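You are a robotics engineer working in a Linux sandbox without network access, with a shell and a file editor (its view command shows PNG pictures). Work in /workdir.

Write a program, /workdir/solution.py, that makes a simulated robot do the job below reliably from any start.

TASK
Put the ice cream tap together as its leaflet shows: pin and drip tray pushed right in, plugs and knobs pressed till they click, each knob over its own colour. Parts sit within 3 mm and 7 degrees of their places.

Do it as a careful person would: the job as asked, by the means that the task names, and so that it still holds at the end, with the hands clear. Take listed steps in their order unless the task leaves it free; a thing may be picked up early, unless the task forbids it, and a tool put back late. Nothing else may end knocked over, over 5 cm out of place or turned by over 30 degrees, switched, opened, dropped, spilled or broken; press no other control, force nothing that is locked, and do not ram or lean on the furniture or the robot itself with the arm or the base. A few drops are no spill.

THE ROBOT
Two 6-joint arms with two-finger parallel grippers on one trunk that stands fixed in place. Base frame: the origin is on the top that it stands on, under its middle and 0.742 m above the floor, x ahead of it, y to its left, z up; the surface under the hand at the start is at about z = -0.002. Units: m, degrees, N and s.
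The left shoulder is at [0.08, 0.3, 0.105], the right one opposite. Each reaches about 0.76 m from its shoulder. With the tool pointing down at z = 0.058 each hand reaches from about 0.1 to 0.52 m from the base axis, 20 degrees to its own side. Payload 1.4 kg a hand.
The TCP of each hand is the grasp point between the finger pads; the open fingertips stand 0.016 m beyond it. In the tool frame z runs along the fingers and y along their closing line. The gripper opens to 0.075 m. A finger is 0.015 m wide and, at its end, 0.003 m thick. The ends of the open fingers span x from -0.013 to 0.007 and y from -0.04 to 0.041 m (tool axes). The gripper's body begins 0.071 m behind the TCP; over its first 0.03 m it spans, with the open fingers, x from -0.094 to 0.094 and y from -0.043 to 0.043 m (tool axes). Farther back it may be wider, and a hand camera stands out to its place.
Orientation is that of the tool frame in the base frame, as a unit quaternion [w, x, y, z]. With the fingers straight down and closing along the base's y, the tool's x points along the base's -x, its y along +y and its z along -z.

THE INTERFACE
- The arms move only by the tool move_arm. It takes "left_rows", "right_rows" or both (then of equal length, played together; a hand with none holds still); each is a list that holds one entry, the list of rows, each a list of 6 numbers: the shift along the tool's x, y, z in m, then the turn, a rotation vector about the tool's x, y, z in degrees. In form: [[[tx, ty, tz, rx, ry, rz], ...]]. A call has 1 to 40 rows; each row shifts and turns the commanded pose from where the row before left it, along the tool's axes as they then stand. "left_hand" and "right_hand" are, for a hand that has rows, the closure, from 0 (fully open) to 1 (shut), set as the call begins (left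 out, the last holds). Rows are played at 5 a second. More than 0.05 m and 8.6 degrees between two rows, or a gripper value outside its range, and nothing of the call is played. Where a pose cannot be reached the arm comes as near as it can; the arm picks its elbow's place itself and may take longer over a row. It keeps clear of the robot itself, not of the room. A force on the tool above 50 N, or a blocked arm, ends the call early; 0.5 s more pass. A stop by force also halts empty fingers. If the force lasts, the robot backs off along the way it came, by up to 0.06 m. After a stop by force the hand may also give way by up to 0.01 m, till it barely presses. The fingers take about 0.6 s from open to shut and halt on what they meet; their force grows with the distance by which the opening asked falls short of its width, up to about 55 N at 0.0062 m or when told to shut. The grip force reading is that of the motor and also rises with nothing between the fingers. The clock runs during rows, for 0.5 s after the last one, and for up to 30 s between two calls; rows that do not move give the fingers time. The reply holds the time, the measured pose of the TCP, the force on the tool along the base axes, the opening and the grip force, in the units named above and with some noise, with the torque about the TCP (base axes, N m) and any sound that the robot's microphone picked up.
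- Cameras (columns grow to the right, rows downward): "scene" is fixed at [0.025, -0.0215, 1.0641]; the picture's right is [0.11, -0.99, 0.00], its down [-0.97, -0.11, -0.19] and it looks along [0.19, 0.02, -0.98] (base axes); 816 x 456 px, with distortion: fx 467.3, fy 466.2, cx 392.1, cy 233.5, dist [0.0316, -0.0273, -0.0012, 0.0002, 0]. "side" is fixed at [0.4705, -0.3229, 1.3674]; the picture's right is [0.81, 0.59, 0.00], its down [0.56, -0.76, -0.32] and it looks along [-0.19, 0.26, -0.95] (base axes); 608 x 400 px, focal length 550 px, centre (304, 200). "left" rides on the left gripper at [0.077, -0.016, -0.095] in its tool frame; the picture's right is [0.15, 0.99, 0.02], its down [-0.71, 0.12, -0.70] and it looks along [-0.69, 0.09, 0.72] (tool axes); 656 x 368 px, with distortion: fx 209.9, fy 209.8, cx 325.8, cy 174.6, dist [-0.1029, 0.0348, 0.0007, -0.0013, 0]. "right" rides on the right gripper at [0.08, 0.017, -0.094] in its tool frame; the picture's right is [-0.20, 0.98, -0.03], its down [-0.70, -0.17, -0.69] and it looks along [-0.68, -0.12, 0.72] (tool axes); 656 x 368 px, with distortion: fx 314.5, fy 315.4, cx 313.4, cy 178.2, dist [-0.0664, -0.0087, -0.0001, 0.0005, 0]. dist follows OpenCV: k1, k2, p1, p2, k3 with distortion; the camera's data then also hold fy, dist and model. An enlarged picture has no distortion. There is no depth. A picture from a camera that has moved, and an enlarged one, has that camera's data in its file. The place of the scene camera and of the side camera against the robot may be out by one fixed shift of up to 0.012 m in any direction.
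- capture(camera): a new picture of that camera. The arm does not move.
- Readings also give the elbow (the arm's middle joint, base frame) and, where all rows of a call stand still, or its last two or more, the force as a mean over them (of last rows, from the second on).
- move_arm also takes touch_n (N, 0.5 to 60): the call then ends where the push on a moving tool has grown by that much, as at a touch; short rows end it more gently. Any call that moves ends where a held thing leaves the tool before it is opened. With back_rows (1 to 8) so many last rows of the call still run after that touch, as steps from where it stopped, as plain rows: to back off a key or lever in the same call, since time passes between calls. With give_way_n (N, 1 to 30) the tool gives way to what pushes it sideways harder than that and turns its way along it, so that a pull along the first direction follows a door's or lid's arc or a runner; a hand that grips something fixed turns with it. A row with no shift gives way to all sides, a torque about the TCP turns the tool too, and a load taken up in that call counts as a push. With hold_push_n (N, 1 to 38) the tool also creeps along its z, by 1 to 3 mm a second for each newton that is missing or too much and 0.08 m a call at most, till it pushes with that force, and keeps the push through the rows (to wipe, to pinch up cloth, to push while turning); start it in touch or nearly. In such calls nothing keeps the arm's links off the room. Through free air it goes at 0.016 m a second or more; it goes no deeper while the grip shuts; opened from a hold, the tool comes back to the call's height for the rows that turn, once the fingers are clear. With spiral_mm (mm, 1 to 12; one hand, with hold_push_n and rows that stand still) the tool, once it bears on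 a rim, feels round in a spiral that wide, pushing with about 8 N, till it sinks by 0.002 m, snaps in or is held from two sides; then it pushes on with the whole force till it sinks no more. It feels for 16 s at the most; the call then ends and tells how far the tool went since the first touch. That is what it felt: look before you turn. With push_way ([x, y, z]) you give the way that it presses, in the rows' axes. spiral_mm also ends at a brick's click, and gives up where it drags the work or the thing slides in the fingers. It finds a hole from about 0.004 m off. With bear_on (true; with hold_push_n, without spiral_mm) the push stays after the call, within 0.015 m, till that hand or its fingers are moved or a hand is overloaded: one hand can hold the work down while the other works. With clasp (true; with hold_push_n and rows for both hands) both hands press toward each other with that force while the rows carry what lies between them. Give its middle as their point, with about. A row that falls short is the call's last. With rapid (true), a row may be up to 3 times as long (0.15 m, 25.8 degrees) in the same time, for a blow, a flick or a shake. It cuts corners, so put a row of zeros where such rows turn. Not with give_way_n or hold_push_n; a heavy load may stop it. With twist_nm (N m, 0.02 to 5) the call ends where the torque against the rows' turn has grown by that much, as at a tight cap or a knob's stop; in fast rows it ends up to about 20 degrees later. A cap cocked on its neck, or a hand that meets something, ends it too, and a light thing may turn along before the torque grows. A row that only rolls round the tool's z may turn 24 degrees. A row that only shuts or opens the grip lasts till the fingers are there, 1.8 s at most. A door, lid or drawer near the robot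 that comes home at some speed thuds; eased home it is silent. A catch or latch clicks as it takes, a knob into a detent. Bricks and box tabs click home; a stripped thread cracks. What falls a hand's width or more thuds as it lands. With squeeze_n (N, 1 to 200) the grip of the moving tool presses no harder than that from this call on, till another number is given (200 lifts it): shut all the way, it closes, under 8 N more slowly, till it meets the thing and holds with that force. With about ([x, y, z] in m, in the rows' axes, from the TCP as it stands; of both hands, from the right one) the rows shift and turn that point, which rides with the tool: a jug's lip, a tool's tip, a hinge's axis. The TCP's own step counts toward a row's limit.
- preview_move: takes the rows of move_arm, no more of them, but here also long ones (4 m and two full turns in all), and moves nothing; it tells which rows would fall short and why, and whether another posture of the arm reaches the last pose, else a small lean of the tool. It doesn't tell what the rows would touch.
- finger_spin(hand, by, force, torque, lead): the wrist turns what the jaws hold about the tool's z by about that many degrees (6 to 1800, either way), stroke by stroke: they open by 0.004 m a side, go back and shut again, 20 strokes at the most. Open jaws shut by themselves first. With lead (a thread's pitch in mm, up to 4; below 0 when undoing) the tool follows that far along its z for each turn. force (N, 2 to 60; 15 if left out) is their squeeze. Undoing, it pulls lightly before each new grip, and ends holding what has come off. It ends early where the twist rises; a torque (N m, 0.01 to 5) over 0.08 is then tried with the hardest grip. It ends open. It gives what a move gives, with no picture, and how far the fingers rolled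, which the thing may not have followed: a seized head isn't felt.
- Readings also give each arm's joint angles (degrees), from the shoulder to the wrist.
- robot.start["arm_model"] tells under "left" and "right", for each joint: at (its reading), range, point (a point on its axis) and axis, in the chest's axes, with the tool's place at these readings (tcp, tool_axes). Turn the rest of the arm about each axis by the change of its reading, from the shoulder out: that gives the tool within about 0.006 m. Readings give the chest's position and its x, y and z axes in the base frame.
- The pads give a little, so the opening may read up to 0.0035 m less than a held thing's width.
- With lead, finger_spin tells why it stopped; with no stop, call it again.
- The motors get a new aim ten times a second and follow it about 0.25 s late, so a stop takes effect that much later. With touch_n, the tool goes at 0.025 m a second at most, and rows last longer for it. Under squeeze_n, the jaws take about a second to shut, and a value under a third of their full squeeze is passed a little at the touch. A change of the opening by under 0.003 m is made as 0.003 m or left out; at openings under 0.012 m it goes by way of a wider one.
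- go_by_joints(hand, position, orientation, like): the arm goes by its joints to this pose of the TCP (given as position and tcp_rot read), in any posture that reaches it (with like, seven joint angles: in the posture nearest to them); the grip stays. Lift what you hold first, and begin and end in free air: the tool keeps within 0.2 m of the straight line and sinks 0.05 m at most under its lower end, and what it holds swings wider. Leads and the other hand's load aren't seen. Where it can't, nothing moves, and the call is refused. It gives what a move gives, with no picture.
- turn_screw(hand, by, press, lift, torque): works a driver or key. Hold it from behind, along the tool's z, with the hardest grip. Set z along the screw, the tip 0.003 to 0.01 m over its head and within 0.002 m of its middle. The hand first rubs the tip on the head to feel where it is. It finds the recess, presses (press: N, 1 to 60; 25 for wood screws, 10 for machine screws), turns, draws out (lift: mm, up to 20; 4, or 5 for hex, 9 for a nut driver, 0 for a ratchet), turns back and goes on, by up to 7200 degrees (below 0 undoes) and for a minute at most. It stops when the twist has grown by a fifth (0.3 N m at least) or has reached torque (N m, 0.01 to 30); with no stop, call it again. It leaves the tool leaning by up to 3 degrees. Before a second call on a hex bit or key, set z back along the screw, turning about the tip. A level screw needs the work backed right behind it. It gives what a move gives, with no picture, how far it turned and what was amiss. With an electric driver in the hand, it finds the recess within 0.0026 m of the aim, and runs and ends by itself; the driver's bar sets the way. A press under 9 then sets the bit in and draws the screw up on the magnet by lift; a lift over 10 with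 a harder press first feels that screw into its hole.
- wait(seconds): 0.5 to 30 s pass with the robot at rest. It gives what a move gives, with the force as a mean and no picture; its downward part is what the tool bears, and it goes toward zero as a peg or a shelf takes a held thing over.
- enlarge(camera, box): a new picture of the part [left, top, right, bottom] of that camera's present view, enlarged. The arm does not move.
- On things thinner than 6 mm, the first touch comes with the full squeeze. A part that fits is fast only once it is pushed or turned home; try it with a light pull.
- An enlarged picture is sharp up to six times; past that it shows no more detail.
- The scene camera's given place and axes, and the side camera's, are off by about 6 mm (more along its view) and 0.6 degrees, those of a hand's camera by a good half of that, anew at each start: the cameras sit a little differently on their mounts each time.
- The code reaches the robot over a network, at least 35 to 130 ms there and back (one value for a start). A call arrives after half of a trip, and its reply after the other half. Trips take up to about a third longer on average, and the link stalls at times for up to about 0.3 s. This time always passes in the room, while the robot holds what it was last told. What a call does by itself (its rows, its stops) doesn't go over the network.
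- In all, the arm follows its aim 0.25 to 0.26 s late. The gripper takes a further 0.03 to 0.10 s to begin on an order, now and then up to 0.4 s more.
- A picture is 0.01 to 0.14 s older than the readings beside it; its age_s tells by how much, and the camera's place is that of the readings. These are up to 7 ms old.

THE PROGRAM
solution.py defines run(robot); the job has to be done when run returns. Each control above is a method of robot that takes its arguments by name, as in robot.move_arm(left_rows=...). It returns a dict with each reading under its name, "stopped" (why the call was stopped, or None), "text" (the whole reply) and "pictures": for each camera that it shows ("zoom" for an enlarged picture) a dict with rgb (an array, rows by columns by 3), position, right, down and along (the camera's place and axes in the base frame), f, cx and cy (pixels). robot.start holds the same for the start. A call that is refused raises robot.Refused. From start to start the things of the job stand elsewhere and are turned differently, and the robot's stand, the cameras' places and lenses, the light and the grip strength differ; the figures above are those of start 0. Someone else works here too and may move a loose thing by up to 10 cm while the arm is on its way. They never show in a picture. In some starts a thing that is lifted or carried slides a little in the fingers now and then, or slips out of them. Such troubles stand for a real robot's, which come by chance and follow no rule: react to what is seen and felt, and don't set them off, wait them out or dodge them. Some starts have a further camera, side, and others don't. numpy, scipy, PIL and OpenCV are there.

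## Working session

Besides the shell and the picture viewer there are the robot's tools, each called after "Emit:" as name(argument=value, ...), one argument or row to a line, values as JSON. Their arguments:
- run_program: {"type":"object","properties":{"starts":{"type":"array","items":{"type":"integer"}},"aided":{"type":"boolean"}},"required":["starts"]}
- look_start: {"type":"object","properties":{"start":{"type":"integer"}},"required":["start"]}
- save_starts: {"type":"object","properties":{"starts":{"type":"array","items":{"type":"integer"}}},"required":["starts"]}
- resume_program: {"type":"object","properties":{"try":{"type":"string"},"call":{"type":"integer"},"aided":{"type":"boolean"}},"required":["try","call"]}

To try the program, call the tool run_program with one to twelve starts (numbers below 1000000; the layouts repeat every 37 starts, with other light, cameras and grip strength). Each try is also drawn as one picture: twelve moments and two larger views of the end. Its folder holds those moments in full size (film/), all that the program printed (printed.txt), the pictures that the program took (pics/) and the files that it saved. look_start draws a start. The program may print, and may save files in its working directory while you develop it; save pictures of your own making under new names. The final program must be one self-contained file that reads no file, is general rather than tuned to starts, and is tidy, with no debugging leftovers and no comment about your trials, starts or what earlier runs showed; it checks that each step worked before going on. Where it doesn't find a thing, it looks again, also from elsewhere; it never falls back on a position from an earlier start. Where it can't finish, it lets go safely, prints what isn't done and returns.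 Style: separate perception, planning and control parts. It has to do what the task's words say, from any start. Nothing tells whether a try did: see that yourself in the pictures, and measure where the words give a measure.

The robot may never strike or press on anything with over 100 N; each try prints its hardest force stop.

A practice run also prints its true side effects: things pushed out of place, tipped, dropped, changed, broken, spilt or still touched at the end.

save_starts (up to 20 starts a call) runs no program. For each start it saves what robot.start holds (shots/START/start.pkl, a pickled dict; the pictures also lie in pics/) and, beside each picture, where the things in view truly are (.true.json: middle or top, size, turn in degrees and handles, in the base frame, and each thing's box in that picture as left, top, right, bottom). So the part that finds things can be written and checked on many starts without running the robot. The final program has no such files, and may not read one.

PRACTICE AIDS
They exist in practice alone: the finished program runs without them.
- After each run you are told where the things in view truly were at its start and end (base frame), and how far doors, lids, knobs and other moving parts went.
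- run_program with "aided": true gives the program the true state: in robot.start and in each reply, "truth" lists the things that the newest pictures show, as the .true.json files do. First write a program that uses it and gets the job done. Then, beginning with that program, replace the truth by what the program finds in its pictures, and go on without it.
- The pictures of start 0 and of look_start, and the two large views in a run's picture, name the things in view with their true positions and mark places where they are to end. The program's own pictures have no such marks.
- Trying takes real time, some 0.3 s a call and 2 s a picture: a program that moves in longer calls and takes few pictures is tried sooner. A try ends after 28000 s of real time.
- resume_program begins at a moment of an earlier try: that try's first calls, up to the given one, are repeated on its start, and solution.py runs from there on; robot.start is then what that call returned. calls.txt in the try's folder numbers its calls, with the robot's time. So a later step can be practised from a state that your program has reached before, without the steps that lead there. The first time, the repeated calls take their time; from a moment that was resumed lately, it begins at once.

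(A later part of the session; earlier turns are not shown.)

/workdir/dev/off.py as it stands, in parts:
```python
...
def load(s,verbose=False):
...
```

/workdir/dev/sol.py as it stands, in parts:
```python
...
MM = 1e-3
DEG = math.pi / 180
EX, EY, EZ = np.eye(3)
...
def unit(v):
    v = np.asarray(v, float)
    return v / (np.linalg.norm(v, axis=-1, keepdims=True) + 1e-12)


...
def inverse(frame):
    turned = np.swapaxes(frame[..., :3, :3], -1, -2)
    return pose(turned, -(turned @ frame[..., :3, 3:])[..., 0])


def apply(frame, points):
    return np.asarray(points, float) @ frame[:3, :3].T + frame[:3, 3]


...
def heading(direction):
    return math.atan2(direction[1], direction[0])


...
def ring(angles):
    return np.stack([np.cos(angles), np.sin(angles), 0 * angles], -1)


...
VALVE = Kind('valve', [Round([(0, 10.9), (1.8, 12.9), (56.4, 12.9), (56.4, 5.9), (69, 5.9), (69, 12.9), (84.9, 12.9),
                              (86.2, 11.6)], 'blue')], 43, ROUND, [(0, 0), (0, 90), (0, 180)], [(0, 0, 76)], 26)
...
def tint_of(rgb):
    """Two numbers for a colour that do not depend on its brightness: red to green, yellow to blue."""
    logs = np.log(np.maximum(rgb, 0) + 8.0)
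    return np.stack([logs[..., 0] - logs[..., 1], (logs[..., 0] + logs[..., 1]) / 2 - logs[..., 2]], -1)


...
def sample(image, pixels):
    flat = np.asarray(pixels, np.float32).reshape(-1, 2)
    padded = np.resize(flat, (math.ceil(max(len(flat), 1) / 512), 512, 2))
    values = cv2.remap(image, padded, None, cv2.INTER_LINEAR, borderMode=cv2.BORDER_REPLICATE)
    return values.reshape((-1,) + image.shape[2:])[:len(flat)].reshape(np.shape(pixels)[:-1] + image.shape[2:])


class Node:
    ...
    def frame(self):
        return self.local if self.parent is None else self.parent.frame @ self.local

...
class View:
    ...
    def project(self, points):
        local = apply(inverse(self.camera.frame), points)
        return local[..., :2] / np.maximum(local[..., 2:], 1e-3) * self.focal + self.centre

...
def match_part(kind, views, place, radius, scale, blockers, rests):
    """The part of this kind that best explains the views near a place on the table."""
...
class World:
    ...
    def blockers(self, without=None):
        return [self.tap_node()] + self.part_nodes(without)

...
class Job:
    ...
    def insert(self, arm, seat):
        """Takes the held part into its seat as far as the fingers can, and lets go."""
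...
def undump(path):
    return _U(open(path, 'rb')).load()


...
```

View /workdir/tmp/m.png

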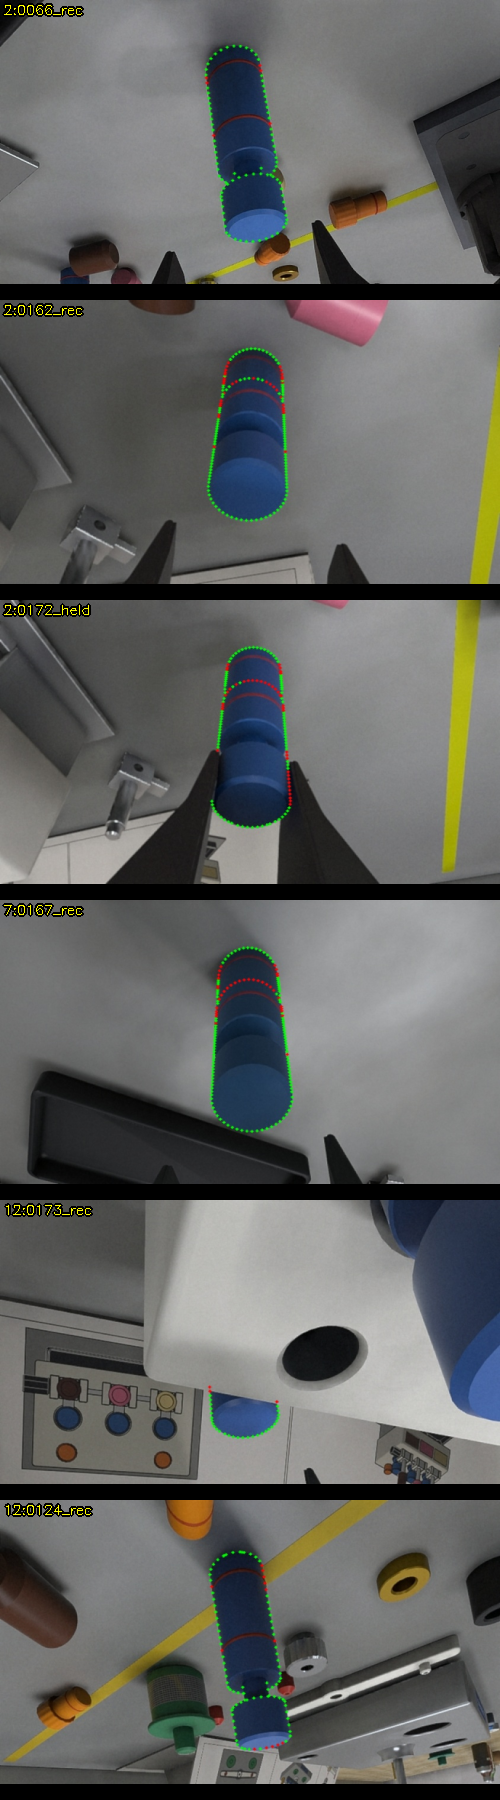

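```bash
cd /workdir && cat src/d_fit.py && cat src/b_shapes.py
```

```text
from b_shapes import *

# ======================================================================================
# Perception: pictures, colours, and fitting shapes to the edges in pictures
# ======================================================================================

# For each colour: its hue and the leeway of that (degrees), its least and greatest strength.
TINTS = {'blue': (236, 20, 0.35, 9), 'orange': (63, 10, 0.7, 9), 'berry': (5, 14, 0.32, 1.0),
         'vanilla': (76, 12, 0.2, 0.55), 'cocoa': (40, 14, 0.22, 0.72)}


def tint_of(rgb):
    """Two numbers for a colour that do not depend on its brightness: red to green, yellow to blue."""
    logs = np.log(np.maximum(rgb, 0) + 8.0)
    return np.stack([logs[..., 0] - logs[..., 1], (logs[..., 0] + logs[..., 1]) / 2 - logs[..., 2]], -1)


def ramp(value, start, end):
    return np.clip((value - start) / (end - start), 0, 1)


def likeness(rgb, colour):
    """From 0 to 1: how much these colours look like the named one."""
    hue, leeway, least, most = TINTS[colour]
    tint = tint_of(rgb)
    strength = np.linalg.norm(tint, axis=-1)
    off = np.abs(wrap(np.arctan2(tint[..., 1], tint[..., 0]) - hue * DEG)) / DEG
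    return ramp(off, 1.8 * leeway, leeway) * ramp(strength, 0.45 * least, least) * ramp(strength, 1.25 * most, most)


def sample(image, pixels):
    flat = np.asarray(pixels, np.float32).reshape(-1, 2)
    padded = np.resize(flat, (math.ceil(max(len(flat), 1) / 512), 512, 2))
    values = cv2.remap(image, padded, None, cv2.INTER_LINEAR, borderMode=cv2.BORDER_REPLICATE)
    return values.reshape((-1,) + image.shape[2:])[:len(flat)].reshape(np.shape(pixels)[:-1] + image.shape[2:])


class Node:
    """Something rigid whose pose is sought. The columns of `spread` are the twists, along its own
    axes, by which the pose may be off (one standard deviation each)."""

    def __init__(self, frame, spread=None, shapes=(), scale=1.0, scale_spread=0.0, parent=None, traced=True):
        self.start, self.start_scale = frame, scale
        self.shapes, self.parent, self.traced = shapes, parent, traced
        spread = np.zeros((6, 0)) if spread is None or not len(spread) else np.asarray(spread, float)
        spread = np.diag(spread)[:, spread > 0] if spread.ndim == 1 else spread
        self.spread = np.vstack([spread, np.zeros(spread.shape[1])])
        if scale_spread:
            self.spread = np.column_stack([self.spread, np.eye(7)[6] * scale_spread])
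        self.state = np.zeros(self.spread.shape[1])
        self.covariance = self.spread @ self.spread.T
        self.support, self.points, self.shaded = 0.0, 0, False

    @property
    def local(self):
        return self.start @ small_motion(self.spread @ self.state)

    @property
    def frame(self):
        return self.local if self.parent is None else self.parent.frame @ self.local

    @property
    def scale(self):
        return self.start_scale * (1 + self.spread[6] @ self.state)

    def lineage(self):
        return [self] + (self.parent.lineage() if self.parent else [])

    def pull(self, points, gradients, own):
        """How readings with these gradients at these points change with the state."""
        frame = self.frame
        offsets, gradients = (points - frame[:3, 3]) @ frame[:3, :3], gradients @ frame[:3, :3]
        growth = (offsets * gradients).sum(1, keepdims=True) * own
        return np.hstack([gradients, np.cross(offsets, gradients), growth]) @ self.spread


class View:
    """A picture without distortion, with the colour cast taken out."""

    def __init__(self, picture, white, camera):
        self.rgb = np.asarray(picture['rgb'], np.float32) / np.asarray(white, np.float32)
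        self.focal, self.centre = float(picture['f']), np.array([picture['cx'], picture['cy']]) - 0.5
        self.size = np.array(self.rgb.shape[1::-1])
        self.camera, self.gripper = camera, []

    def project(self, points):
        local = apply(inverse(self.camera.frame), points)
        return local[..., :2] / np.maximum(local[..., 2:], 1e-3) * self.focal + self.centre

    def rays(self, pixels):
        flat = (np.asarray(pixels, float) - self.centre) / self.focal
        return unit(np.concatenate([flat, np.ones(flat.shape[:-1] + (1,))], -1)) @ self.camera.frame[:3, :3].T

    def on_level(self, pixels, height):
        eye, rays = self.camera.frame[:3, 3], self.rays(pixels)
        return eye + rays * (height - eye[2]) / np.minimum(rays[..., 2:], -1e-3)

    def shows(self, pixels, border=3):
        return ((pixels > border) & (pixels < self.size - 1 - border)).all(-1)


@functools.lru_cache(maxsize=64)
def ball_around(shapes):
    points = skin_of(shapes)
    centre = (points.min(0) + points.max(0)) / 2
    return centre, np.linalg.norm(points - centre, axis=1).max() + 4


def first_hit(nodes, eye, rays):
    """The multiple of each ray at which it first meets a shape."""
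    nearest = np.full(len(rays), np.inf)
    for node in nodes:
        back, size = inverse(node.frame), node.scale * MM
        own_eye, own_rays = apply(back, eye) / size, rays @ back[:3, :3].T / size
        centre, radius = ball_around(tuple(node.shapes))
        near = np.flatnonzero((np.cross(unit(own_rays), centre - own_eye) ** 2).sum(1) < radius ** 2)
        if len(near):
            own_rays = own_rays[near]
            nearest[near] = np.min([nearest[near]] + [s.entry(own_eye, own_rays) for s in node.shapes if s.solid], 0)
    return nearest


class Trace:
    """The edges of one node as one view should show them, and the steps of colour found near them."""

    def __init__(self, view, node, nodes, reach, spacing=7):
        self.view, self.node = view, node
        frame, size, eye = node.frame, node.scale * MM, view.camera.frame[:3, 3]
        own_eye = apply(inverse(frame), eye) / size
        self.step = float(np.clip(spacing * norm(own_eye) / view.focal, 1.0, 4.0))
        self.own_eye = own_eye
        self.solid = np.array([isinstance(shape, (Round, Prism)) and shape.colour is not None for shape in node.shapes])
        found = [shape.edges(own_eye, self.step) for shape in node.shapes]
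        owner = np.concatenate([np.full(len(edges[0]), i) for i, edges in enumerate(found)])
        points, along, out, code = (np.concatenate(column) for column in zip(*found))
        world = apply(frame, points * size)
        keep = np.flatnonzero((code != HIDDEN) & view.shows(view.project(world), 4))
        rays = world[keep] - eye
        sunk = np.array([6.0 if isinstance(shape, Mouth) else 1.0 for shape in node.shapes])[owner[keep]]
        keep = keep[first_hit(nodes + view.gripper, eye, rays) > 1 - sunk * MM / np.linalg.norm(rays, axis=1)]
        self.index, self.points, self.owner, self.code = keep, points[keep], owner[keep], code[keep]
        world = world[keep]
        self.pixels = view.project(world)
        self.tangent = unit(view.project(world + 1e-4 * along[keep] @ frame[:3, :3].T) - self.pixels)
        normal = self.tangent[:, ::-1] * [1, -1]
        outward = view.project(world + 1e-4 * out[keep] @ frame[:3, :3].T) - self.pixels
        self.normal = normal * np.where((normal * outward).sum(1) < 0, -1, 1)[:, None]
        beside = first_hit([node], eye, view.rays(self.pixels + 2.5 * self.normal))
        self.code = np.where(np.isfinite(beside) & self.solid[self.owner], CREASE, self.code)
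        self.per_metre = view.focal / np.maximum((world - eye) @ view.camera.frame[:3, 2], 0.02)
        self.fit = np.zeros(len(keep))
        if len(keep) and reach:
            self.search(int(np.clip(reach * np.median(self.per_metre), 4, 70)))

    def search(self, reach, kept=4):
        steps = np.arange(-reach - 4, reach + 5)
        line = self.pixels[:, None] + steps[:, None] * self.normal[:, None]
        colours = np.mean([sample(self.view.rgb, line + k * self.tangent[:, None]) for k in (-2, -1, 0, 1, 2)], 0)
        shade = colours[:, 4:-4].mean(2) + 30
        slope = np.linalg.norm(colours[:, 2:] - colours[:, :-2], axis=2)[:, 2:-2]
        before, middle, after = slope[:, :-2], slope[:, 1:-1], slope[:, 2:]
        inside = (colours[:, :-8] + colours[:, 1:-7] + colours[:, 2:-6]) / 3
        outside = (colours[:, 8:] + colours[:, 7:-1] + colours[:, 6:-2]) / 3
        contrast = middle / shade
        merit = ((middle >= before) & (middle > after)) * ramp(contrast, 0.02, 0.05) * contrast / (contrast + 0.06)
        merit *= self.view.shows(line[:, 4:-4], 2)
        for i in np.unique(self.owner):
            rows = (self.owner == i) & (self.code == OUTLINE)
            merit[rows] *= self.plausible(self.node.shapes[i].colour, inside[rows], outside[rows])
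        offset = steps[4:-4] + np.clip(0.5 * (after - before) / (2 * middle - before - after + 1e-6), -0.5, 0.5)
        best = np.argsort(-merit * np.exp(-0.5 * (offset / reach) ** 2), axis=1)[:, :kept]
        self.offsets, self.merits = np.take_along_axis(offset, best, 1), np.take_along_axis(merit, best, 1)

    def plausible(self, colour, inside, outside):
        if colour in TINTS:
            in_shade = 0.6 * self.node.shaded * ramp(inside.mean(-1) / (outside.mean(-1) + 5), 0.45, 0.25)
            return np.maximum(ramp(likeness(inside, colour) - 0.8 * likeness(outside, colour), 0.1, 0.6), in_shade)
        if colour == 'black':
            return ramp((inside.mean(-1) + 5) / (outside.mean(-1) + 5) - 0.15 * self.node.shaded, 0.9, 0.55)
        if colour == 'shade':
            return 1.0 * (inside.mean(-1) < outside.mean(-1))
        return 1.0

    def measure(self, width):
        """Points, gradients, misses in pixels and weights, with steps trusted within `width` (m)."""
        camera = self.view.camera.frame
        world = apply(self.node.frame, self.points * self.node.scale * MM)
        pixels = self.view.project(world)
        misses = self.offsets - ((pixels - self.pixels) * self.normal).sum(1, keepdims=True)
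        width = np.maximum(width * self.per_metre, 0.8)
        trust = self.merits / (1 + (misses / width[:, None]) ** 2 / 2) ** 2
        best = trust.argmax(1)[:, None]
        miss, self.fit = np.take_along_axis(misses, best, 1)[:, 0], np.take_along_axis(trust, best, 1)[:, 0]
        depthwise = -((pixels - self.view.centre) * self.normal).sum(1) / self.view.focal
        gradients = np.column_stack([self.normal, depthwise]) @ camera[:3, :3].T * self.per_metre[:, None]
        return world, gradients, miss, self.fit * np.where(self.code == CREASE, 0.25, 1) / (2.5 * width) ** 2


def fit(views, nodes, reach, fine=0.25 * MM):
    """Moves nodes and cameras, each within its spread, till the shapes' edges lie on edges in the
    pictures. `reach` is how far off they may be at first. Sets each node's support (0 to 1)."""
    free = []
    for node in list(nodes) + [view.camera for view in views]:
        free += [n for n in node.lineage() if len(n.state) and n not in free]
    ends = np.cumsum([0] + [len(n.state) for n in free])
    span = {node: slice(a, b) for node, a, b in zip(free, ends, ends[1:])}
    width, traces, normal = max(reach / 2, fine), [], np.eye(ends[-1])
    for _ in range(2 + max(0, round(math.log(width / fine, 2.5)))):
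        traces = [Trace(view, node, nodes, 3 * width) for view in views for node in nodes if node.traced]
        traces = [trace for trace in traces if len(trace.points)]
        for share in (1.0, 1.0, 0.7, 0.5):
            normal, target = np.eye(ends[-1]), -np.concatenate([n.state for n in free] + [[]])
            for trace in traces:
                world, gradients, miss, weight = trace.measure(max(width * share, fine))
                rows = np.zeros((len(miss), ends[-1]))
                for sign, chain in ((1, trace.node.lineage()), (-1, trace.view.camera.lineage())):
                    for node in chain:
                        if node in span:
                            rows[:, span[node]] += sign * node.pull(world, gradients, node is trace.node and sign > 0)
                normal += (rows.T * weight) @ rows
                target += (rows.T * weight) @ miss
            change = np.linalg.solve(normal, target)
            for node in free:
                node.state = node.state + change[span[node]]
        width = max(width / 2.5, fine)
    covariance = np.linalg.inv(normal)
    for node in free:
        node.covariance = node.spread @ covariance[span[node], span[node]] @ node.spread.T
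    for node in nodes:
        fits = np.concatenate([t.fit[t.code == OUTLINE] for t in traces if t.node is node] + [[]])
        node.points, node.support = len(fits), float(fits.sum() / (len(fits) + 3))
    return traces


class Matcher:
    """Slides the edges of a node over a coarse copy of a picture, to find it from far off."""

    def __init__(self, view, point, radius, extent, grain):
        self.view, eye = view, view.camera.frame
        self.depth = max((point - eye[:3, 3]) @ eye[:3, 2], 0.03)
        self.step = max(grain * view.focal / self.depth, 0.7)
        self.reach = int(radius * view.focal / self.depth / self.step) + 1
        self.half = self.reach + int(min(extent * view.focal / self.depth, view.size.max()) / self.step) + 2
        self.middle = view.project(point)
        grid = np.moveaxis(np.mgrid[-self.half:self.half + 1, -self.half:self.half + 1], 0, -1)[..., ::-1]
        self.pixels = self.middle + self.step * grid
        self.rgb = sample(cv2.GaussianBlur(view.rgb, (0, 0), 0.5 * self.step), self.pixels)
        self.inside, self.maps = view.shows(self.pixels, 1), {}

    def responses(self, colour):
        """For sixteen outward directions, how much each pixel looks like such an edge of this colour."""
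        if colour not in self.maps:
            image = likeness(self.rgb, colour) if colour in TINTS else -np.log(self.rgb.mean(2) + 25)
            slope = -np.dstack([cv2.Sobel(image.astype(np.float32), -1, 1 - k, k) for k in (0, 1)]) / 8
            size = np.linalg.norm(slope, axis=2) + 1e-9
            signed = colour in TINTS or colour in ('black', 'shade')
            strength = self.inside * size ** 2 / (size ** 2 + (0.08 if signed else 0.025) ** 2)
            cosines = np.moveaxis(slope / size[..., None] @ ring(np.arange(16) * math.pi / 8)[:, :2].T, -1, 0)
            maps = (np.maximum(cosines, 0) if signed else cosines) ** 8 * strength
            self.maps[colour] = [cv2.GaussianBlur(cv2.dilate(m.astype(np.float32), np.ones((2, 2))), (3, 3), 0.7)
                                 for m in maps]
        return self.maps[colour]

    def edges(self, node, nodes):
        """The points of a node's edges in view, and for each the map of responses and its weight."""
        trace = Trace(self.view, node, nodes, 0, spacing=2.5 * self.step)
        bins = np.round(np.arctan2(trace.normal[:, 1], trace.normal[:, 0]) * 8 / math.pi).astype(int) % 16
        maps = [self.responses(node.shapes[owner].colour if code == OUTLINE else None)[k]
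                for k, owner, code in zip(bins, trace.owner, trace.code)]
        return apply(node.frame, trace.points * node.scale * MM), maps, np.where(trace.code == OUTLINE, 1.0, 0.5)

    def cells(self, points):
        return np.round((self.view.project(points) - self.middle) / self.step + 0.5).astype(int) + self.half

    def best(self, node, blockers=()):
        """The best score (0 to 1) of a node, and the shift across the view that gives it."""
        total, count = np.zeros((2 * self.reach + 1,) * 2, np.float32), 3.0
        points, maps, weights = self.edges(node, [node, *blockers])
        for (u, v), responses, weight in zip(self.cells(points) - self.reach, maps, weights):
            if min(u, v) >= 0 and max(u, v) <= 2 * (self.half - self.reach):
                total += weight * responses[v:v + len(total), u:u + len(total)]
                count += weight
        v, u = np.unravel_index(total.argmax(), total.shape)
        move = np.array([u - self.reach, v - self.reach, 0]) * self.step * self.depth / self.view.focal
        return float(total[v, u] / count), self.view.camera.frame[:3, :3] @ move

    def hide(self, blockers):
        """Leaves out what these nodes cover, and their edges."""
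        hits = first_hit(blockers, self.view.camera.frame[:3, 3], self.view.rays(self.pixels).reshape(-1, 3))
        self.inside &= ~ndimage.binary_dilation(np.isfinite(hits).reshape(self.inside.shape), iterations=2)

    def rate(self, node, blockers, moves):
        """The scores (0 to 1) of a node when it is shifted by each of these moves."""
        total, count = np.zeros(len(moves)), 10.0
        points, maps, weights = self.edges(node, [node, *blockers])
        for cells, responses, weight in zip(self.cells(points[:, None] + moves).clip(0, 2 * self.half), maps, weights):
            total += weight * responses[cells[:, 1], cells[:, 0]]
            count += weight * (1 + self.inside[cells[:, 1], cells[:, 0]]) / 2
        return total / count
from a_geometry import *

# ======================================================================================
# Shapes. They are drawn in millimetres. `edges` gives points on the edges that an eye may
# see, the edges' directions, the way out of the shape there, and a code for each point.
# ======================================================================================

HIDDEN, OUTLINE, CREASE = 0, 1, 2


def spaced(start, end, step):
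    count = max(1, round(abs(end - start) / step))
    return start + (end - start) * (np.arange(count) + 0.5) / count


def ring(angles):
    return np.stack([np.cos(angles), np.sin(angles), 0 * angles], -1)


def join_edges(pieces):
    rows = [[np.broadcast_to(v, p[0].shape) for v in p[:3]] + [np.broadcast_to(p[3], len(p[0]))]
            for p in pieces]
    return [np.concatenate(column) for column in zip(*rows)]


def skin_of(shapes):
    """Points on all edges of these shapes."""
    return np.concatenate([shape.edges(np.array([900.0, 700, 30]), 5)[0] for shape in shapes])


class Shape:
    """A solid shape also has `entry`, which tells how far along each ray it begins."""
    colour, solid = None, True


class Convex(Shape):
    """What lies behind a set of planes."""

    def __init__(self, normals, offsets, colour):
        self.normals, self.offsets, self.colour = np.array(normals, float), np.array(offsets, float), colour

    def entry(self, eye, rays):
        slope = rays @ self.normals.T
        slope = np.where(np.abs(slope) < 1e-9, 1e-9, slope)
        reach = (self.offsets - self.normals @ eye) / slope
        first = np.where(slope < 0, reach, -np.inf).max(1)
        last = np.where(slope > 0, reach, np.inf).min(1)
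        return np.where((first < last) & (last > 0), first, np.inf)


class Box(Convex):
    def __init__(self, low, high, colour, rounding=0.0, creases=True):
        self.low, self.high = np.array(low, float), np.array(high, float)
        self.rounding, self.creases = rounding, creases
        inset = 0.3 * rounding + 0.05
        super().__init__(np.vstack([-np.eye(3), np.eye(3)]), np.r_[-self.low, self.high] - inset, colour)

    def edges(self, eye, step):
        pieces, axes = [], np.eye(3)
        low, high = self.low + self.rounding, self.high - self.rounding
        for k, side_a, side_b in itertools.product(range(3), (-1, 1), (-1, 1)):
            a, b = side_a * axes[(k + 1) % 3], side_b * axes[(k + 2) % 3]
            core = np.where(a + b > 0, high, low) * (1 - axes[k])
            to_a, to_b = (eye - core) @ a - self.rounding, (eye - core) @ b - self.rounding
            if to_a * to_b < 0:
                out, code = unit(a * abs(to_b) + b * abs(to_a)), OUTLINE
            else:
                out, code = unit(a + b), CREASE if to_a > 0 and self.creases else HIDDEN
            along = spaced(low[k], high[k], step)[:, None] * axes[k]
            pieces.append((core + self.rounding * out + along, axes[k], out, code))
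        return join_edges(pieces)


class Prism(Convex):
    """The body between two polygons whose corners match and whose sides are parallel."""

    def __init__(self, first, second, colour, ends=(True, True)):
        self.corners, self.ends = np.array([first, second], float), ends
        a, b = self.corners
        normals = unit(np.vstack([np.cross(np.roll(a, -1, 0) - a, b - a)]
                                 + [np.cross(c[1] - c[0], c[2] - c[1]) for c in self.corners]))
        anchors = np.vstack([a, a[0], b[0]])
        normals *= np.sign(((anchors - self.corners.mean((0, 1))) * normals).sum(1))[:, None]
        super().__init__(normals, (anchors * normals).sum(1) - 0.05, colour)

    def edges(self, eye, step):
        (a, b), count = self.corners, self.corners.shape[1]
        facing = self.normals @ eye > self.offsets
        lines = [(a[i], b[i], (i - 1) % count, i) for i in range(count)]
        lines += [(c[i], c[(i + 1) % count], i, count + k)
                  for k, c in enumerate(self.corners) if self.ends[k] for i in range(count)]
        return join_edges([(p + spaced(0, 1, step / norm(q - p))[:, None] * (q - p), unit(q - p),
                            unit(self.normals[i] + self.normals[j]), OUTLINE if facing[i] != facing[j] else HIDDEN)
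                           for p, q, i, j in lines])


class Round(Shape):
    """A body of revolution about z, from its profile of (height, radius), bottom to top."""

    def __init__(self, profile, colour, creases=False):
        self.profile, self.colour, self.creases = np.array(profile, float), colour, creases

    def edges(self, eye, step):
        outline = np.vstack([[self.profile[0, 0], 0], self.profile, [self.profile[-1, 0], 0]])
        runs = unit(np.diff(outline, axis=0))
        pieces = []
        for i, (z, radius) in enumerate(self.profile):
            radial = ring(spaced(0, 2 * math.pi, step / max(radius, 1)))
            points = radial * radius + z * EZ
            below, above = (radial * run[0] - run[1] * EZ for run in runs[i:i + 2])
            seen = ((below * (eye - points)).sum(1) > 0) * 1 + ((above * (eye - points)).sum(1) > 0)
            convex = runs[i, 1] * runs[i + 1, 0] - runs[i, 0] * runs[i + 1, 1] > 0
            code = np.where(convex & (seen == 1), OUTLINE,
                            np.where(convex & (seen == 2) & self.creases, CREASE, HIDDEN))
            pieces.append((points, np.cross(EZ, radial), unit(below + above), code))
        for (z0, r0), (z1, r1), run in zip(self.profile, self.profile[1:], runs[1:]):
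            if z1 - z0 < 1.6:
                continue
            cosine = (r0 + run[1] / run[0] * (eye[2] - z0)) / (math.hypot(eye[0], eye[1]) + 1e-9)
            share = spaced(0, 1, step / (z1 - z0))[:, None]
            for side in (-1, 1):
                radial = level(heading(eye) + side * math.acos(np.clip(cosine, -1, 1)))
                points = radial * (r0 + share * (r1 - r0)) + EZ * (z0 + share * (z1 - z0))
                pieces.append((points, radial * run[1] + run[0] * EZ, radial * run[0] - run[1] * EZ,
                               OUTLINE if abs(cosine) < 1 else HIDDEN))
        return join_edges(pieces)

    def entry(self, eye, rays):
        low, high = self.profile[:-1], self.profile[1:]
        solid = high[:, 0] - low[:, 0] > 0.3
        (z0, r0), (z1, r1) = (low[solid] + [0.05, -0.1]).T, (high[solid] - [0.05, 0.1]).T
        flare = (r1 - r0) / (z1 - z0)
        drop = np.where(np.abs(rays[:, 2:]) < 1e-9, 1e-9, rays[:, 2:])
        at_eye = r0 + flare * (eye[2] - z0)
        a = (rays[:, :2] ** 2).sum(1, keepdims=True) - (flare * drop) ** 2 + 1e-12
        b = (rays[:, :2] @ eye[:2])[:, None] - at_eye * flare * drop
        c = eye[:2] @ eye[:2] - at_eye ** 2
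        square = b * b - a * c
        found = []
        for side, cap in ((-1, z0), (1, z1)):
            wall = (-b + side * np.sqrt(np.maximum(square, 0))) / a
            height = eye[2] + wall * drop
            found.append(np.where((square > 0) & (height > z0) & (height < z1) & (wall > 0), wall, np.inf))
            end = (cap - eye[2]) / drop
            found.append(np.where((a * end ** 2 + 2 * b * end + c < 0) & (end > 0), end, np.inf))
        return np.min(found, axis=(0, 2))


class Mouth(Shape):
    """The rim of a hole, with or without a chamfer."""
    solid = False

    def __init__(self, centre, axis, radius, colour, chamfer=0.0, depth=0.0):
        self.centre, self.axis = np.array(centre, float), np.array(axis, float)
        self.radius, self.colour, self.chamfer, self.depth = radius, colour, chamfer, depth

    def edges(self, eye, step):
        across = np.roll(self.axis, 1)
        radial = ring(spaced(0, 2 * math.pi, 0.6 * step / self.radius)) @ [across, np.cross(self.axis, across), self.axis]
        inner = self.centre + radial * self.radius - self.axis * self.depth
        lip = self.centre + radial * (self.radius + self.chamfer)
        open_view = ((self.axis * self.chamfer - radial * self.depth) * (eye - lip)).sum(1) >= 0
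        code = OUTLINE if unit(eye - self.centre) @ self.axis > 0.25 else HIDDEN
        return join_edges([(np.where(open_view[:, None], inner, lip), np.cross(self.axis, radial), radial, code)])


class Patch(Shape):
    """A printed rectangle, from its middle and its two half sides."""
    solid = False

    def __init__(self, centre, half_a, half_b, colour):
        self.centre, self.halves, self.colour = np.array(centre, float), np.array([half_a, half_b], float), colour

    def edges(self, eye, step):
        code = OUTLINE if unit(eye - self.centre) @ unit(np.cross(*self.halves)) > 0.2 else HIDDEN
        return join_edges([(self.centre + side * out + spaced(-1, 1, step / norm(along))[:, None] * along,
                            unit(along), unit(side * out), code)
                           for along, out in (self.halves, self.halves[::-1]) for side in (-1, 1)])
```

```bash
cd /workdir && cat src/i_control.py && cat dev/harness.py
```

```text
from h_planning import *

# ======================================================================================
# Control: one arm
# ======================================================================================


class Setback(Exception):
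    """A step did not work out; the bench has to be looked over before going on."""


class Slipped(Setback):
    """The held part lies so differently in the fingers that the way to its seat has to be planned afresh."""


class Driver:
    """Moves one arm. The arm trails the pose that it is told (its aim), so small moves are made by
    shifting the aim by what the readings still lack."""

    STIFFNESS = np.array([80.0, 80, 80, 10, 10, 10])
    SWIRL = np.vstack([(0.3, 0), (0.65, 0), ring(np.arange(19) * math.pi / 9)[:, :2], (0.5, 0), (0, 0)])

    def __init__(self, robot, world, arm):
        self.robot, self.world, self.arm = robot, world, arm
        self.aim, self.aim_known, self.clicks = arm.read, True, 0
        self.band = np.array([[-0.3, -0.7, -0.4, -0.6, -0.3, -0.3], [0.3, 0.4, 0.6, 0.2, 0.3, 0.3]]) * DEG

    @property
    def aimed(self):
        return self.arm.kinematics.solve(self.aim)[0]

    @property
    def lag(self):
        return self.aimed - self.arm.q

    def send(self, poses, width=None):
        """Plays these poses as rows, and one more that stands still."""
        hand, poses = self.arm.hand, list(poses) + [poses[-1]]
        for first in range(0, len(poses), 40):
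            batch = poses[first:first + 40]
            rows = [(twist_between(a, b) / [1, 1, 1, DEG, DEG, DEG]).tolist() for a, b in zip([self.aim] + batch, batch)]
            options = {hand + '_rows': [rows]}
            if width is not None and first == 0:
                options[hand + '_hand'] = float(np.clip(1 - width / WIDE_OPEN, 0, 1))
            self.aim = batch[-1]
            self.call(self.robot.move_arm, **options)

    def call(self, control, **options):
        try:
            reply = control(**options)
            self.world.note(reply)
            self.clicks += any(sound in str(reply.get('heard')) for sound in ('click', 'snap'))
            self.aim_known &= not any('out of reach' in key for key in reply)
            trouble = reply['stopped']
        except self.robot.Refused as refusal:
            trouble = str(refusal)
        if trouble:
            self.aim, self.aim_known = self.arm.read, False
            raise Setback('the %s arm was stopped: %s' % (self.arm.hand, trouble))

    def renew_aim(self):
        """After a stop, or rows that fell short, the aim is only roughly known. In free air, this sets it afresh."""
        if not self.aim_known:
            x, y, z, w = Rotation.from_matrix(self.aim[:3, :3]).as_quat().tolist()
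            with contextlib.suppress(Setback):
                self.call(self.robot.go_by_joints, hand=self.arm.hand, position=self.aim[:3, 3].tolist(),
                          orientation=[w, x, y, z])
                self.aim_known = True
            log('renewed', self.aim_known, (self.lag / DEG).round(2))  # DEV

    def follow(self, postures, width=None):
        """Goes through these postures, slowly at both ends."""
        kinematics = self.arm.kinematics
        postures = np.clip(postures, kinematics.low + 0.3 * DEG, kinematics.high - 0.3 * DEG)
        poses = kinematics.forward(joint_path(np.vstack([self.aimed, postures]), 0.5 * DEG))
        steps = np.array([twist_between(a, b) for a, b in zip(poses, poses[1:])])
        rows = np.cumsum(np.maximum(np.linalg.norm(steps[:, :3], axis=1) / 0.042,
                                    np.linalg.norm(steps[:, 3:], axis=1) / (7.3 * DEG)))
        marks = [0.25]
        while marks[-1] < rows[-1]:
            marks.append(marks[-1] + min(1.0, 0.25 + 0.3 * min(marks[-1], rows[-1] - marks[-1])))
        self.send(poses[np.searchsorted(rows, marks, 'right')], width)

    def grip(self, width):
        self.send([self.aim] * 4, width)

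    def nudge(self, tool, free=True):
        """Shifts the aim by what the joints lack to this pose of the tool. A joint stays put within a band
        of lags, so the lag skips most of that band where the joint is to turn back. Moves in `free` air
        tell where the band's edges lie."""
        arm, start, lag = self.arm, self.arm.q, self.lag
        goal, room = arm.joints_for(tool)
        if room < -1.5 * DEG:
            raise Setback('the %s arm cannot reach there' % arm.hand)
        low, high = self.band.mean(0) + np.outer([-1, 1], np.maximum(np.ptp(self.band, axis=0) / 2 - 0.18 * DEG, 0))
        self.follow([goal + np.select([goal > start + 0.06 * DEG, goal < start - 0.06 * DEG],
                                      [np.maximum(lag, high), np.minimum(lag, low)], lag)])
        for side, moved in enumerate((arm.q < start - 0.25 * DEG, arm.q > start + 0.25 * DEG)):
            change = 0.3 * np.clip(self.lag - self.band[side], -DEG, DEG) * (moved & free)
            self.band[side] += change
            self.band[1 - side] += 0.3 * change
        strain = norm((self.aim - arm.kinematics.forward(arm.q + np.clip(self.lag, *self.band)))[:3, 3])
        if free and strain > 6 * MM: log('strain %.1f' % (strain / MM), arm.force)  # DEV
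        if free and strain > 15 * MM:
            self.relax()
            raise Setback('the %s hand meets something' % arm.hand)

    def settle(self, tool, tolerance, point=PINCH[:3, 3], way=np.zeros(3), tries=4):
        """Nudges till a point that rides with the tool is where this pose has it. A miss along `way`
        counts little. Tells the miss."""
        for left in range(tries, -1, -1):
            miss = apply(self.arm.tool, point) - apply(tool, point)
            miss = norm(miss - 0.75 * way * (miss @ way))
            if miss < tolerance or not left:
                return miss
            self.nudge(tool)

    def glide(self, tool, step, free=True):
        """Goes straight to a pose, and corrects the way at each step."""
        start = self.arm.tool
        count = math.ceil(norm(tool[:3, 3] - start[:3, 3]) / step)
        for k in range(count):
            self.nudge(blend(start, tool, (k + 1) / count), free)

    def feed(self, tool, way, marks, most=10.0, sideways=None):
        """Goes on along a line through a pose, from mark to mark. Where the tool sticks, it feels about along
        the two directions `sideways`, if given. Where going on takes a push of more than `most`, or the tool
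        stays far behind, it stops. Tells how far the tool got."""
        force, lag, reached, sway = self.arm.force, (self.aim - self.arm.read)[:3, 3], 0.0, 0.0
        for before, mark in zip([0.0] + list(marks), marks):
            if mark < min(reached, marks[-1]):
                continue
            was, goal = reached, min(mark, reached + max(1.5 * (mark - before), 3 * MM))
            self.nudge(shift(way * goal) @ tool, False)
            stuck = (self.arm.tool - tool)[:3, 3] @ way < min(goal - 2 * MM, was + 1.3 * MM)
            sway = min(max(sway + 3 * MM, 5 * MM), 11 * MM) * stuck
            if stuck and sideways is not None:
                self.send([shift(sway * offset @ sideways) @ self.aim for offset in self.SWIRL])
            reached = (self.arm.tool - tool)[:3, 3] @ way
            push, behind = (force - self.arm.force) @ way, ((self.aim - self.arm.read)[:3, 3] - lag) @ way
            log('  feed %.1f reached %.1f push %.1f behind %.1f' % (mark / MM, reached / MM, push / 1, behind / MM), 'STIR' * bool(stuck and sideways is not None), (twist_between(shift(way * reached) @ tool, self.arm.tool) / [MM, MM, MM, DEG, DEG, DEG]).round(1))  # DEV
            if push > most or behind > 0.018:
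                break
        return reached

    def bear(self, posture, force):
        """Aims beyond a posture by as much as makes the fingertips push with that force."""
        wrench = np.append(force, np.cross(0.016 * self.arm.read[:3, 2], force))
        self.follow([posture + self.arm.kinematics.jacobian(self.arm.q).T @ wrench / self.STIFFNESS])

    def relax(self):
        """Takes the aim back to where the arm is, so that the hand presses on nothing."""
        self.follow([self.arm.q + self.band.mean(0)])

    def look(self, points=None, margin=0.0):
        """A picture of these points and a margin round them, or of the wide field ahead of the fingers."""
        lens = self.arm.lens
        size, centre = np.array(np.shape(lens['rgb'])[1::-1]), np.array([lens['cx'], lens['cy']])
        if points is None:
            half = min(size[0] / 2, 1.1 * lens['f']) * size / size[0]
            middle = centre - [0, 0.33 * lens['f']]
        else:
            local = apply(inverse(self.arm.tool @ self.arm.mount()), points)
            local = np.vstack([local + side * margin * (EX + EY) for side in (-1, 1)])
            flat = np.clip(local[:, :2] / np.maximum(local[:, 2:], 0.02), -1.2, 1.2)
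            square = (flat ** 2).sum(1, keepdims=True)
            pixels = np.clip(centre + lens['f'] * flat * (1 + square * (lens['dist'][0] + square * lens['dist'][1])), 0, size)
            half, middle = np.maximum(np.ptp(pixels, axis=0) / 2, 56), (pixels.min(0) + pixels.max(0)) / 2
        middle = np.clip(middle, half, size - half)
        picture = self.robot.enlarge(camera=self.arm.hand, box=[int(v) for v in (*(middle - half), *(middle + half))])
        return HandView(self.arm, picture['pictures']['zoom'], self.world.other(self.arm))

# ---- DEV harness ----
import pickle, os, sys, time, traceback, types, gzip
np.set_printoptions(precision=3, suppress=True, linewidth=220)
H = types.SimpleNamespace(n=0, t=0.0, f=None, t0=time.time(), pics=0, opts=__OPTS__, seats=0)


def log(*a):
    if H.f: print(f'[{H.n} {H.t:.0f}s]', *a, file=H.f, flush=True)
    else: print(*a)


class _P(pickle.Pickler):
    def persistent_id(self, o):
        if isinstance(o, Kind): return ('kind', o.name)
        if isinstance(o, Wrapped): return ('robot', 0)
        if isinstance(o, type) and globals().get(o.__name__) is o and o.__module__ == World.__module__: return ('cls', o.__name__)
        return None
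    def reducer_override(self, o):
        if isinstance(o, np.ndarray) and o.dtype == np.float32 and o.ndim == 3 and o.shape[2] == 3 and o.size > 50000:
            return np.asarray, (o.astype(np.float16), 'float32')
        return NotImplemented


class _U(pickle.Unpickler):
    def persistent_load(self, k):
        return {x.name: x for x in STOCK}[k[1]] if k[0] == 'kind' else None if k[0] == 'robot' else globals()[k[1]]


def dump(tag, o):
    if H.f:
        with open(f'dbg/{H.n:04d}_{tag}.pkl', 'wb') as f: _P(f).dump(o)


def undump(path):
    return _U(open(path, 'rb')).load()


def slim(world):
    w = copy.copy(world)
    if w.overview: w.overview = types.SimpleNamespace(blockers=w.overview.blockers)
    return w


def checkpoint(job):
    o = job.world.overview
    job.world.overview = slim(job.world).overview
    job.at = H.t
    dump('ck', job)
    job.world.overview = o
    log('CHECKPOINT real %.0f cpu %.0f pics %d' % (time.time() - H.t0, time.process_time(), H.pics))
    if H.seats >= H.opts.get('stop', 999) or H.t > H.opts.get('tmax', 2600): raise SystemExit
    H.seats += 1


def show(tag, views, nodes):
    if not H.f and not H.opts.get('show'): return
    out = []
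    for view in views:
        im = np.ascontiguousarray(np.clip(view.rgb[..., ::-1], 0, 255).astype(np.uint8))
        for node in nodes:
            if node.traced:
                t = Trace(view, node, nodes, 1.2 * MM)
                if len(t.points): t.measure(0.4 * MM)
                for p, f in zip(t.pixels, t.fit): cv2.circle(im, tuple(int(x) for x in p * 16), 22, (0, 255, 0) if f > .25 else (0, 0, 255), -1, cv2.LINE_AA, 4)
        out.append(cv2.resize(im, None, fx=480 / im.shape[0], fy=480 / im.shape[0], interpolation=cv2.INTER_AREA)[:480])
    cv2.imwrite(f'dbg/{H.n:04d}_{tag}.jpg' if H.f else H.opts['show'], np.hstack(out))


def show_map(world):
    h = world.heights()
    im = cv2.applyColorMap(np.clip(h / .28 * 255, 0, 255).astype(np.uint8), cv2.COLORMAP_TURBO)
    im[h < .002] = 225; im[(h < .002) & world.covered] = 170
    cv2.imwrite(f'dbg/{H.n:04d}_map.png' if H.f else 'tmp/m.png', im[60:368, 72:580][::-1, ::-1])


class Wrapped:
    def __init__(self, robot):
        self.robot, self.start, self.Refused = robot, robot.start, robot.Refused
        self.calls = open('dbg/calls.txt', 'w')

    def __getattr__(self, name):
        def call(**k):
            r = getattr(self.robot, name)(**k)
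            H.n += 1; H.t = r.get('t', H.t); H.pics += name in ('enlarge', 'capture')
            print(H.n, name, r['text'].replace('\n', ' | '), file=self.calls, flush=True)
            extra = {a: b for a, b in r.items() if not a.startswith(('left_', 'right_', 'chest', 'left joints', 'right joints')) and a not in ('t', 'text', 'pictures') and b}
            if extra: log('!!', name, extra)
            return r
        return call


def _spied(name):
    plain = getattr(World, name)
    def spy(self, *a, **k):
        if H.opts.get('spy', 1): dump(name, (slim(self), a, k))
        return plain(self, *a, **k)
    setattr(World, name, spy)


for _name in ('recognise', 'watch_held', 'watch_seated'): _spied(_name)
_run = run


def run(robot):
    cv2.setNumThreads(1)
    os.makedirs('dbg', exist_ok=True)
    H.f, H.t0, robot = open('dbg/log.txt', 'w'), time.time(), Wrapped(robot)
    try:
        if H.opts.get('resume') and robot.start['t'] > 1:
            paths = ['/workdir/runs/%03d_start%d/dbg/%04d_ck.pkl' % tuple(map(int, p.split(':'))) for p in H.opts['resume'].split(',')]
            job, path = min(((undump(p), p) for p in paths), key=lambda jp: sum(norm(a.read[:3, 3] - robot.start[a.hand + '_position']) for a in jp[0].world.arms) if 'left_position' in robot.start else abs(getattr(jp[0], 'at', 0) - robot.start['t']))
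            H.n = 0 + int(os.path.basename(path)[:4])
            log('resumed', path, robot.start['t'], list(robot.start))
            for d in job.drivers.values(): d.robot = robot
            job.robot = robot
            for old, new in zip(sum(job.steps, []), sum(leaflet_steps(job.world.flavours), [])):
                old.__dict__.update({k: v for k, v in new.__dict__.items() if k not in old.__dict__ or k not in ('part', 'done', 'clicked')})
            if 'left_position' in robot.start: job.world.note(robot.start)
            try:
                job.assemble(); job.finish()
            except Setback as e:
                job.note_setback(e)
                if H.opts.get('go', 1): job.work()
        else:
            _run(robot)
    except SystemExit:
        pass
    except Exception:
        log(traceback.format_exc()); print(traceback.format_exc().strip().split("\n")[-1])
    log('END real %.0f cpu %.0f pics %d' % (time.time() - H.t0, time.process_time(), H.pics))
```

```bash
cd /workdir && cat > dev/t_ring.py <<'E'
import sys,glob
sys.path.insert(0,'/workdir/dev')
from sol import *
import sol
sol.log=lambda *a:None
for p in sorted(glob.glob('runs/021_start[0246]/dbg/*_recognise.pkl')):
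    w,a,k=undump(p)
    if a[0] is not VALVE: continue
    kind,views,place=a[:3]
    exp=a[4] if len(a)>4 else None
    bl=w.blockers(exp)
    parts=[match_part(kind,views,np.array([*place[:2],w.table]),0.015,w.scale,bl,[r]) for r in (0,2)]
    part=parts[0]; v=views[0]
    eye=apply(inverse(part.frame),v.camera.frame[:3,3])
    zs=np.arange(0,57,1.)
    pts=ring(heading(eye)+np.arange(-50,51,10)*DEG)[None]*12.9+EZ*zs[:,None,None]
    t=tint_of(sample(v.rgb,v.project(apply(part.frame,pts*w.scale*MM))))[...,0].mean(1)
    print(p[9:-14],[round(x.support,2) for x in parts],'dip %.0f'%(math.asin(unit(eye)[2])/DEG),[(int(z),round(float(x),2)) for z,x in zip(zs,t) if x>np.median(t)+0.2], round(float(np.median(t)),2))
E
python3 dev/t_ring.py
```

```text
start0/dbg/0058 [0.77, 0.68] dip 52 [(0, -0.04), (1, -0.06), (2, -0.14), (9, -0.09), (10, 0.68), (11, 0.46), (40, 0.71), (41, 0.54)] -0.35
start0/dbg/0108 [0.64, 0.49] dip 33 [(0, -0.04), (1, -0.06), (10, 0.85), (11, 0.5), (40, 0.84), (41, 0.54)] -0.31
start0/dbg/0170 [0.7, 0.59] dip 38 [(0, -0.05), (1, -0.04), (2, -0.11), (10, 0.6), (11, 0.61), (12, -0.14), (40, 0.62), (41, 0.62)] -0.38
start2/dbg/0066 [0.66, 0.39] dip 48 [(0, -0.0), (1, -0.03), (9, 0.07), (10, 0.81), (11, 0.4), (39, -0.12), (40, 0.86), (41, 0.49)] -0.37
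start2/dbg/0114 [0.71, 0.48] dip 59 [(0, -0.01), (1, -0.05), (2, -0.18), (9, 0.27), (10, 0.68), (11, 0.44), (12, -0.17), (39, 0.07), (40, 0.77), (41, 0.49)] -0.41
start2/dbg/0162 [0.65, 0.64] dip 66 [(0, -0.0), (1, -0.01), (2, -0.04), (8, -0.04), (9, 0.2), (10, 0.45), (11, 0.44), (12, 0.2), (13, -0.05), (39, 0.12), (40, 0.53), (41, 0.57), (42, 0.21)] -0.26
start4/dbg/0063 [0.33, 0.29] dip 20 [(39, 0.16), (40, 0.21)] -0.08
start4/dbg/0120 [0.7, 0.66] dip 51 [(0, -0.05), (1, -0.06), (2, -0.11), (9, -0.08), (10, 0.52), (11, 0.56), (12, 0.09), (39, -0.17), (40, 0.55), (41, 0.59), (42, -0.01)] -0.4
start4/dbg/0170 [0.48, 0.54] dip 74 [] -0.06
start6/dbg/0062 [0.77, 0.66] dip 49 [(0, -0.03), (1, -0.05), (2, -0.15), (9, -0.12), (10, 0.71), (11, 0.55), (12, -0.15), (40, 0.72), (41, 0.6), (42, -0.2)] -0.43
start6/dbg/0112 [0.77, 0.66] dip 49 [(0, -0.05), (1, -0.04), (2, -0.18), (9, -0.1), (10, 0.71), (11, 0.56), (12, -0.11), (40, 0.79), (41, 0.6)] -0.4
start6/dbg/0164 [0.76, 0.66] dip 41 [(0, -0.02), (1, -0.02), (2, -0.12), (10, 0.66), (11, 0.66), (12, -0.11), (40, 0.68), (41, 0.68), (42, -0.19)] -0.42
start6/dbg/0251 [0.25, 0.26] dip 64 [(0, -0.1), (1, -0.13), (2, -0.14)] -0.36
start6/dbg/0258 [0.14, 0.18] dip 39 [(0, -0.04), (1, -0.06), (2, -0.09), (3, -0.16), (48, -0.16), (49, -0.16), (56, -0.13)] -0.36
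start6/dbg/0285 [0.72, 0.59] dip 39 [(0, -0.05), (1, -0.06), (2, -0.16), (9, -0.16), (10, 0.83), (11, 0.53), (40, 0.85), (41, 0.55)] -0.38
```

```bash
cd /workdir && cp -r src /tmp/src_021 && ls shots | head -50 | tr '\n' ' '; python3 - <<'E'
import json,glob
for s in sorted(glob.glob('/workdir/shots/*'),key=lambda p:int(p.split('/')[-1])):
    f=glob.glob(s+'/pics/*scene*.true.json')
    if not f: continue
    d=json.load(open(f[0]))
    things=d if isinstance(d,list) else d.get('things',d)
    if s.endswith('/0'): print(str(things)[:600])
    out=[]
    for t in things:
        n=t.get('name','')
        if any(k in n for k in ('valve','lever','plug','knob')):
            m=t.get('middle') or t.get('top')
            out.append('%s:%d'%(n[:1] if 'knob' not in n else 'k',round(m[2]*1000)))
    print(s.split('/')[-1],' '.join(out))
E
```

```text
0 1 10 11 12 13 14 15 16 17 18 19 2 3 4 5 6 7 8 9 [{'name': 'draw valve', 'centre': [0.157, 0.192, 0.041], 'size': [0.026, 0.026, 0.085], 'yaw': -23.0, 'tilt': 0, 'foot_top_z': [-0.002, 0.083], 'box': [293, 248, 312, 264]}, {'name': 'draw lever', 'centre': [0.191, 0.241, 0.03], 'size': [0.02, 0.038, 0.063], 'yaw': 77.0, 'tilt': 0, 'foot_top_z': [-0.002, 0.061], 'box': [281, 232, 295, 250]}, {'name': 'draw valve', 'centre': [0.434, 0.16, 0.041], 'size': [0.026, 0.026, 0.085], 'yaw': 148.0, 'tilt': 0, 'foot_top_z': [-0.002, 0.083], 'box': [328, 126, 344, 151]}, {'name': 'draw lever', 'centre': [0.126, -0.024, 0.03], 'size': [0.02, 0.038, 0.063]Traceback (most recent call last):
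  File "<stdin>", line 13, in <module>
TypeError: 'NoneType' object is not subscriptable
```

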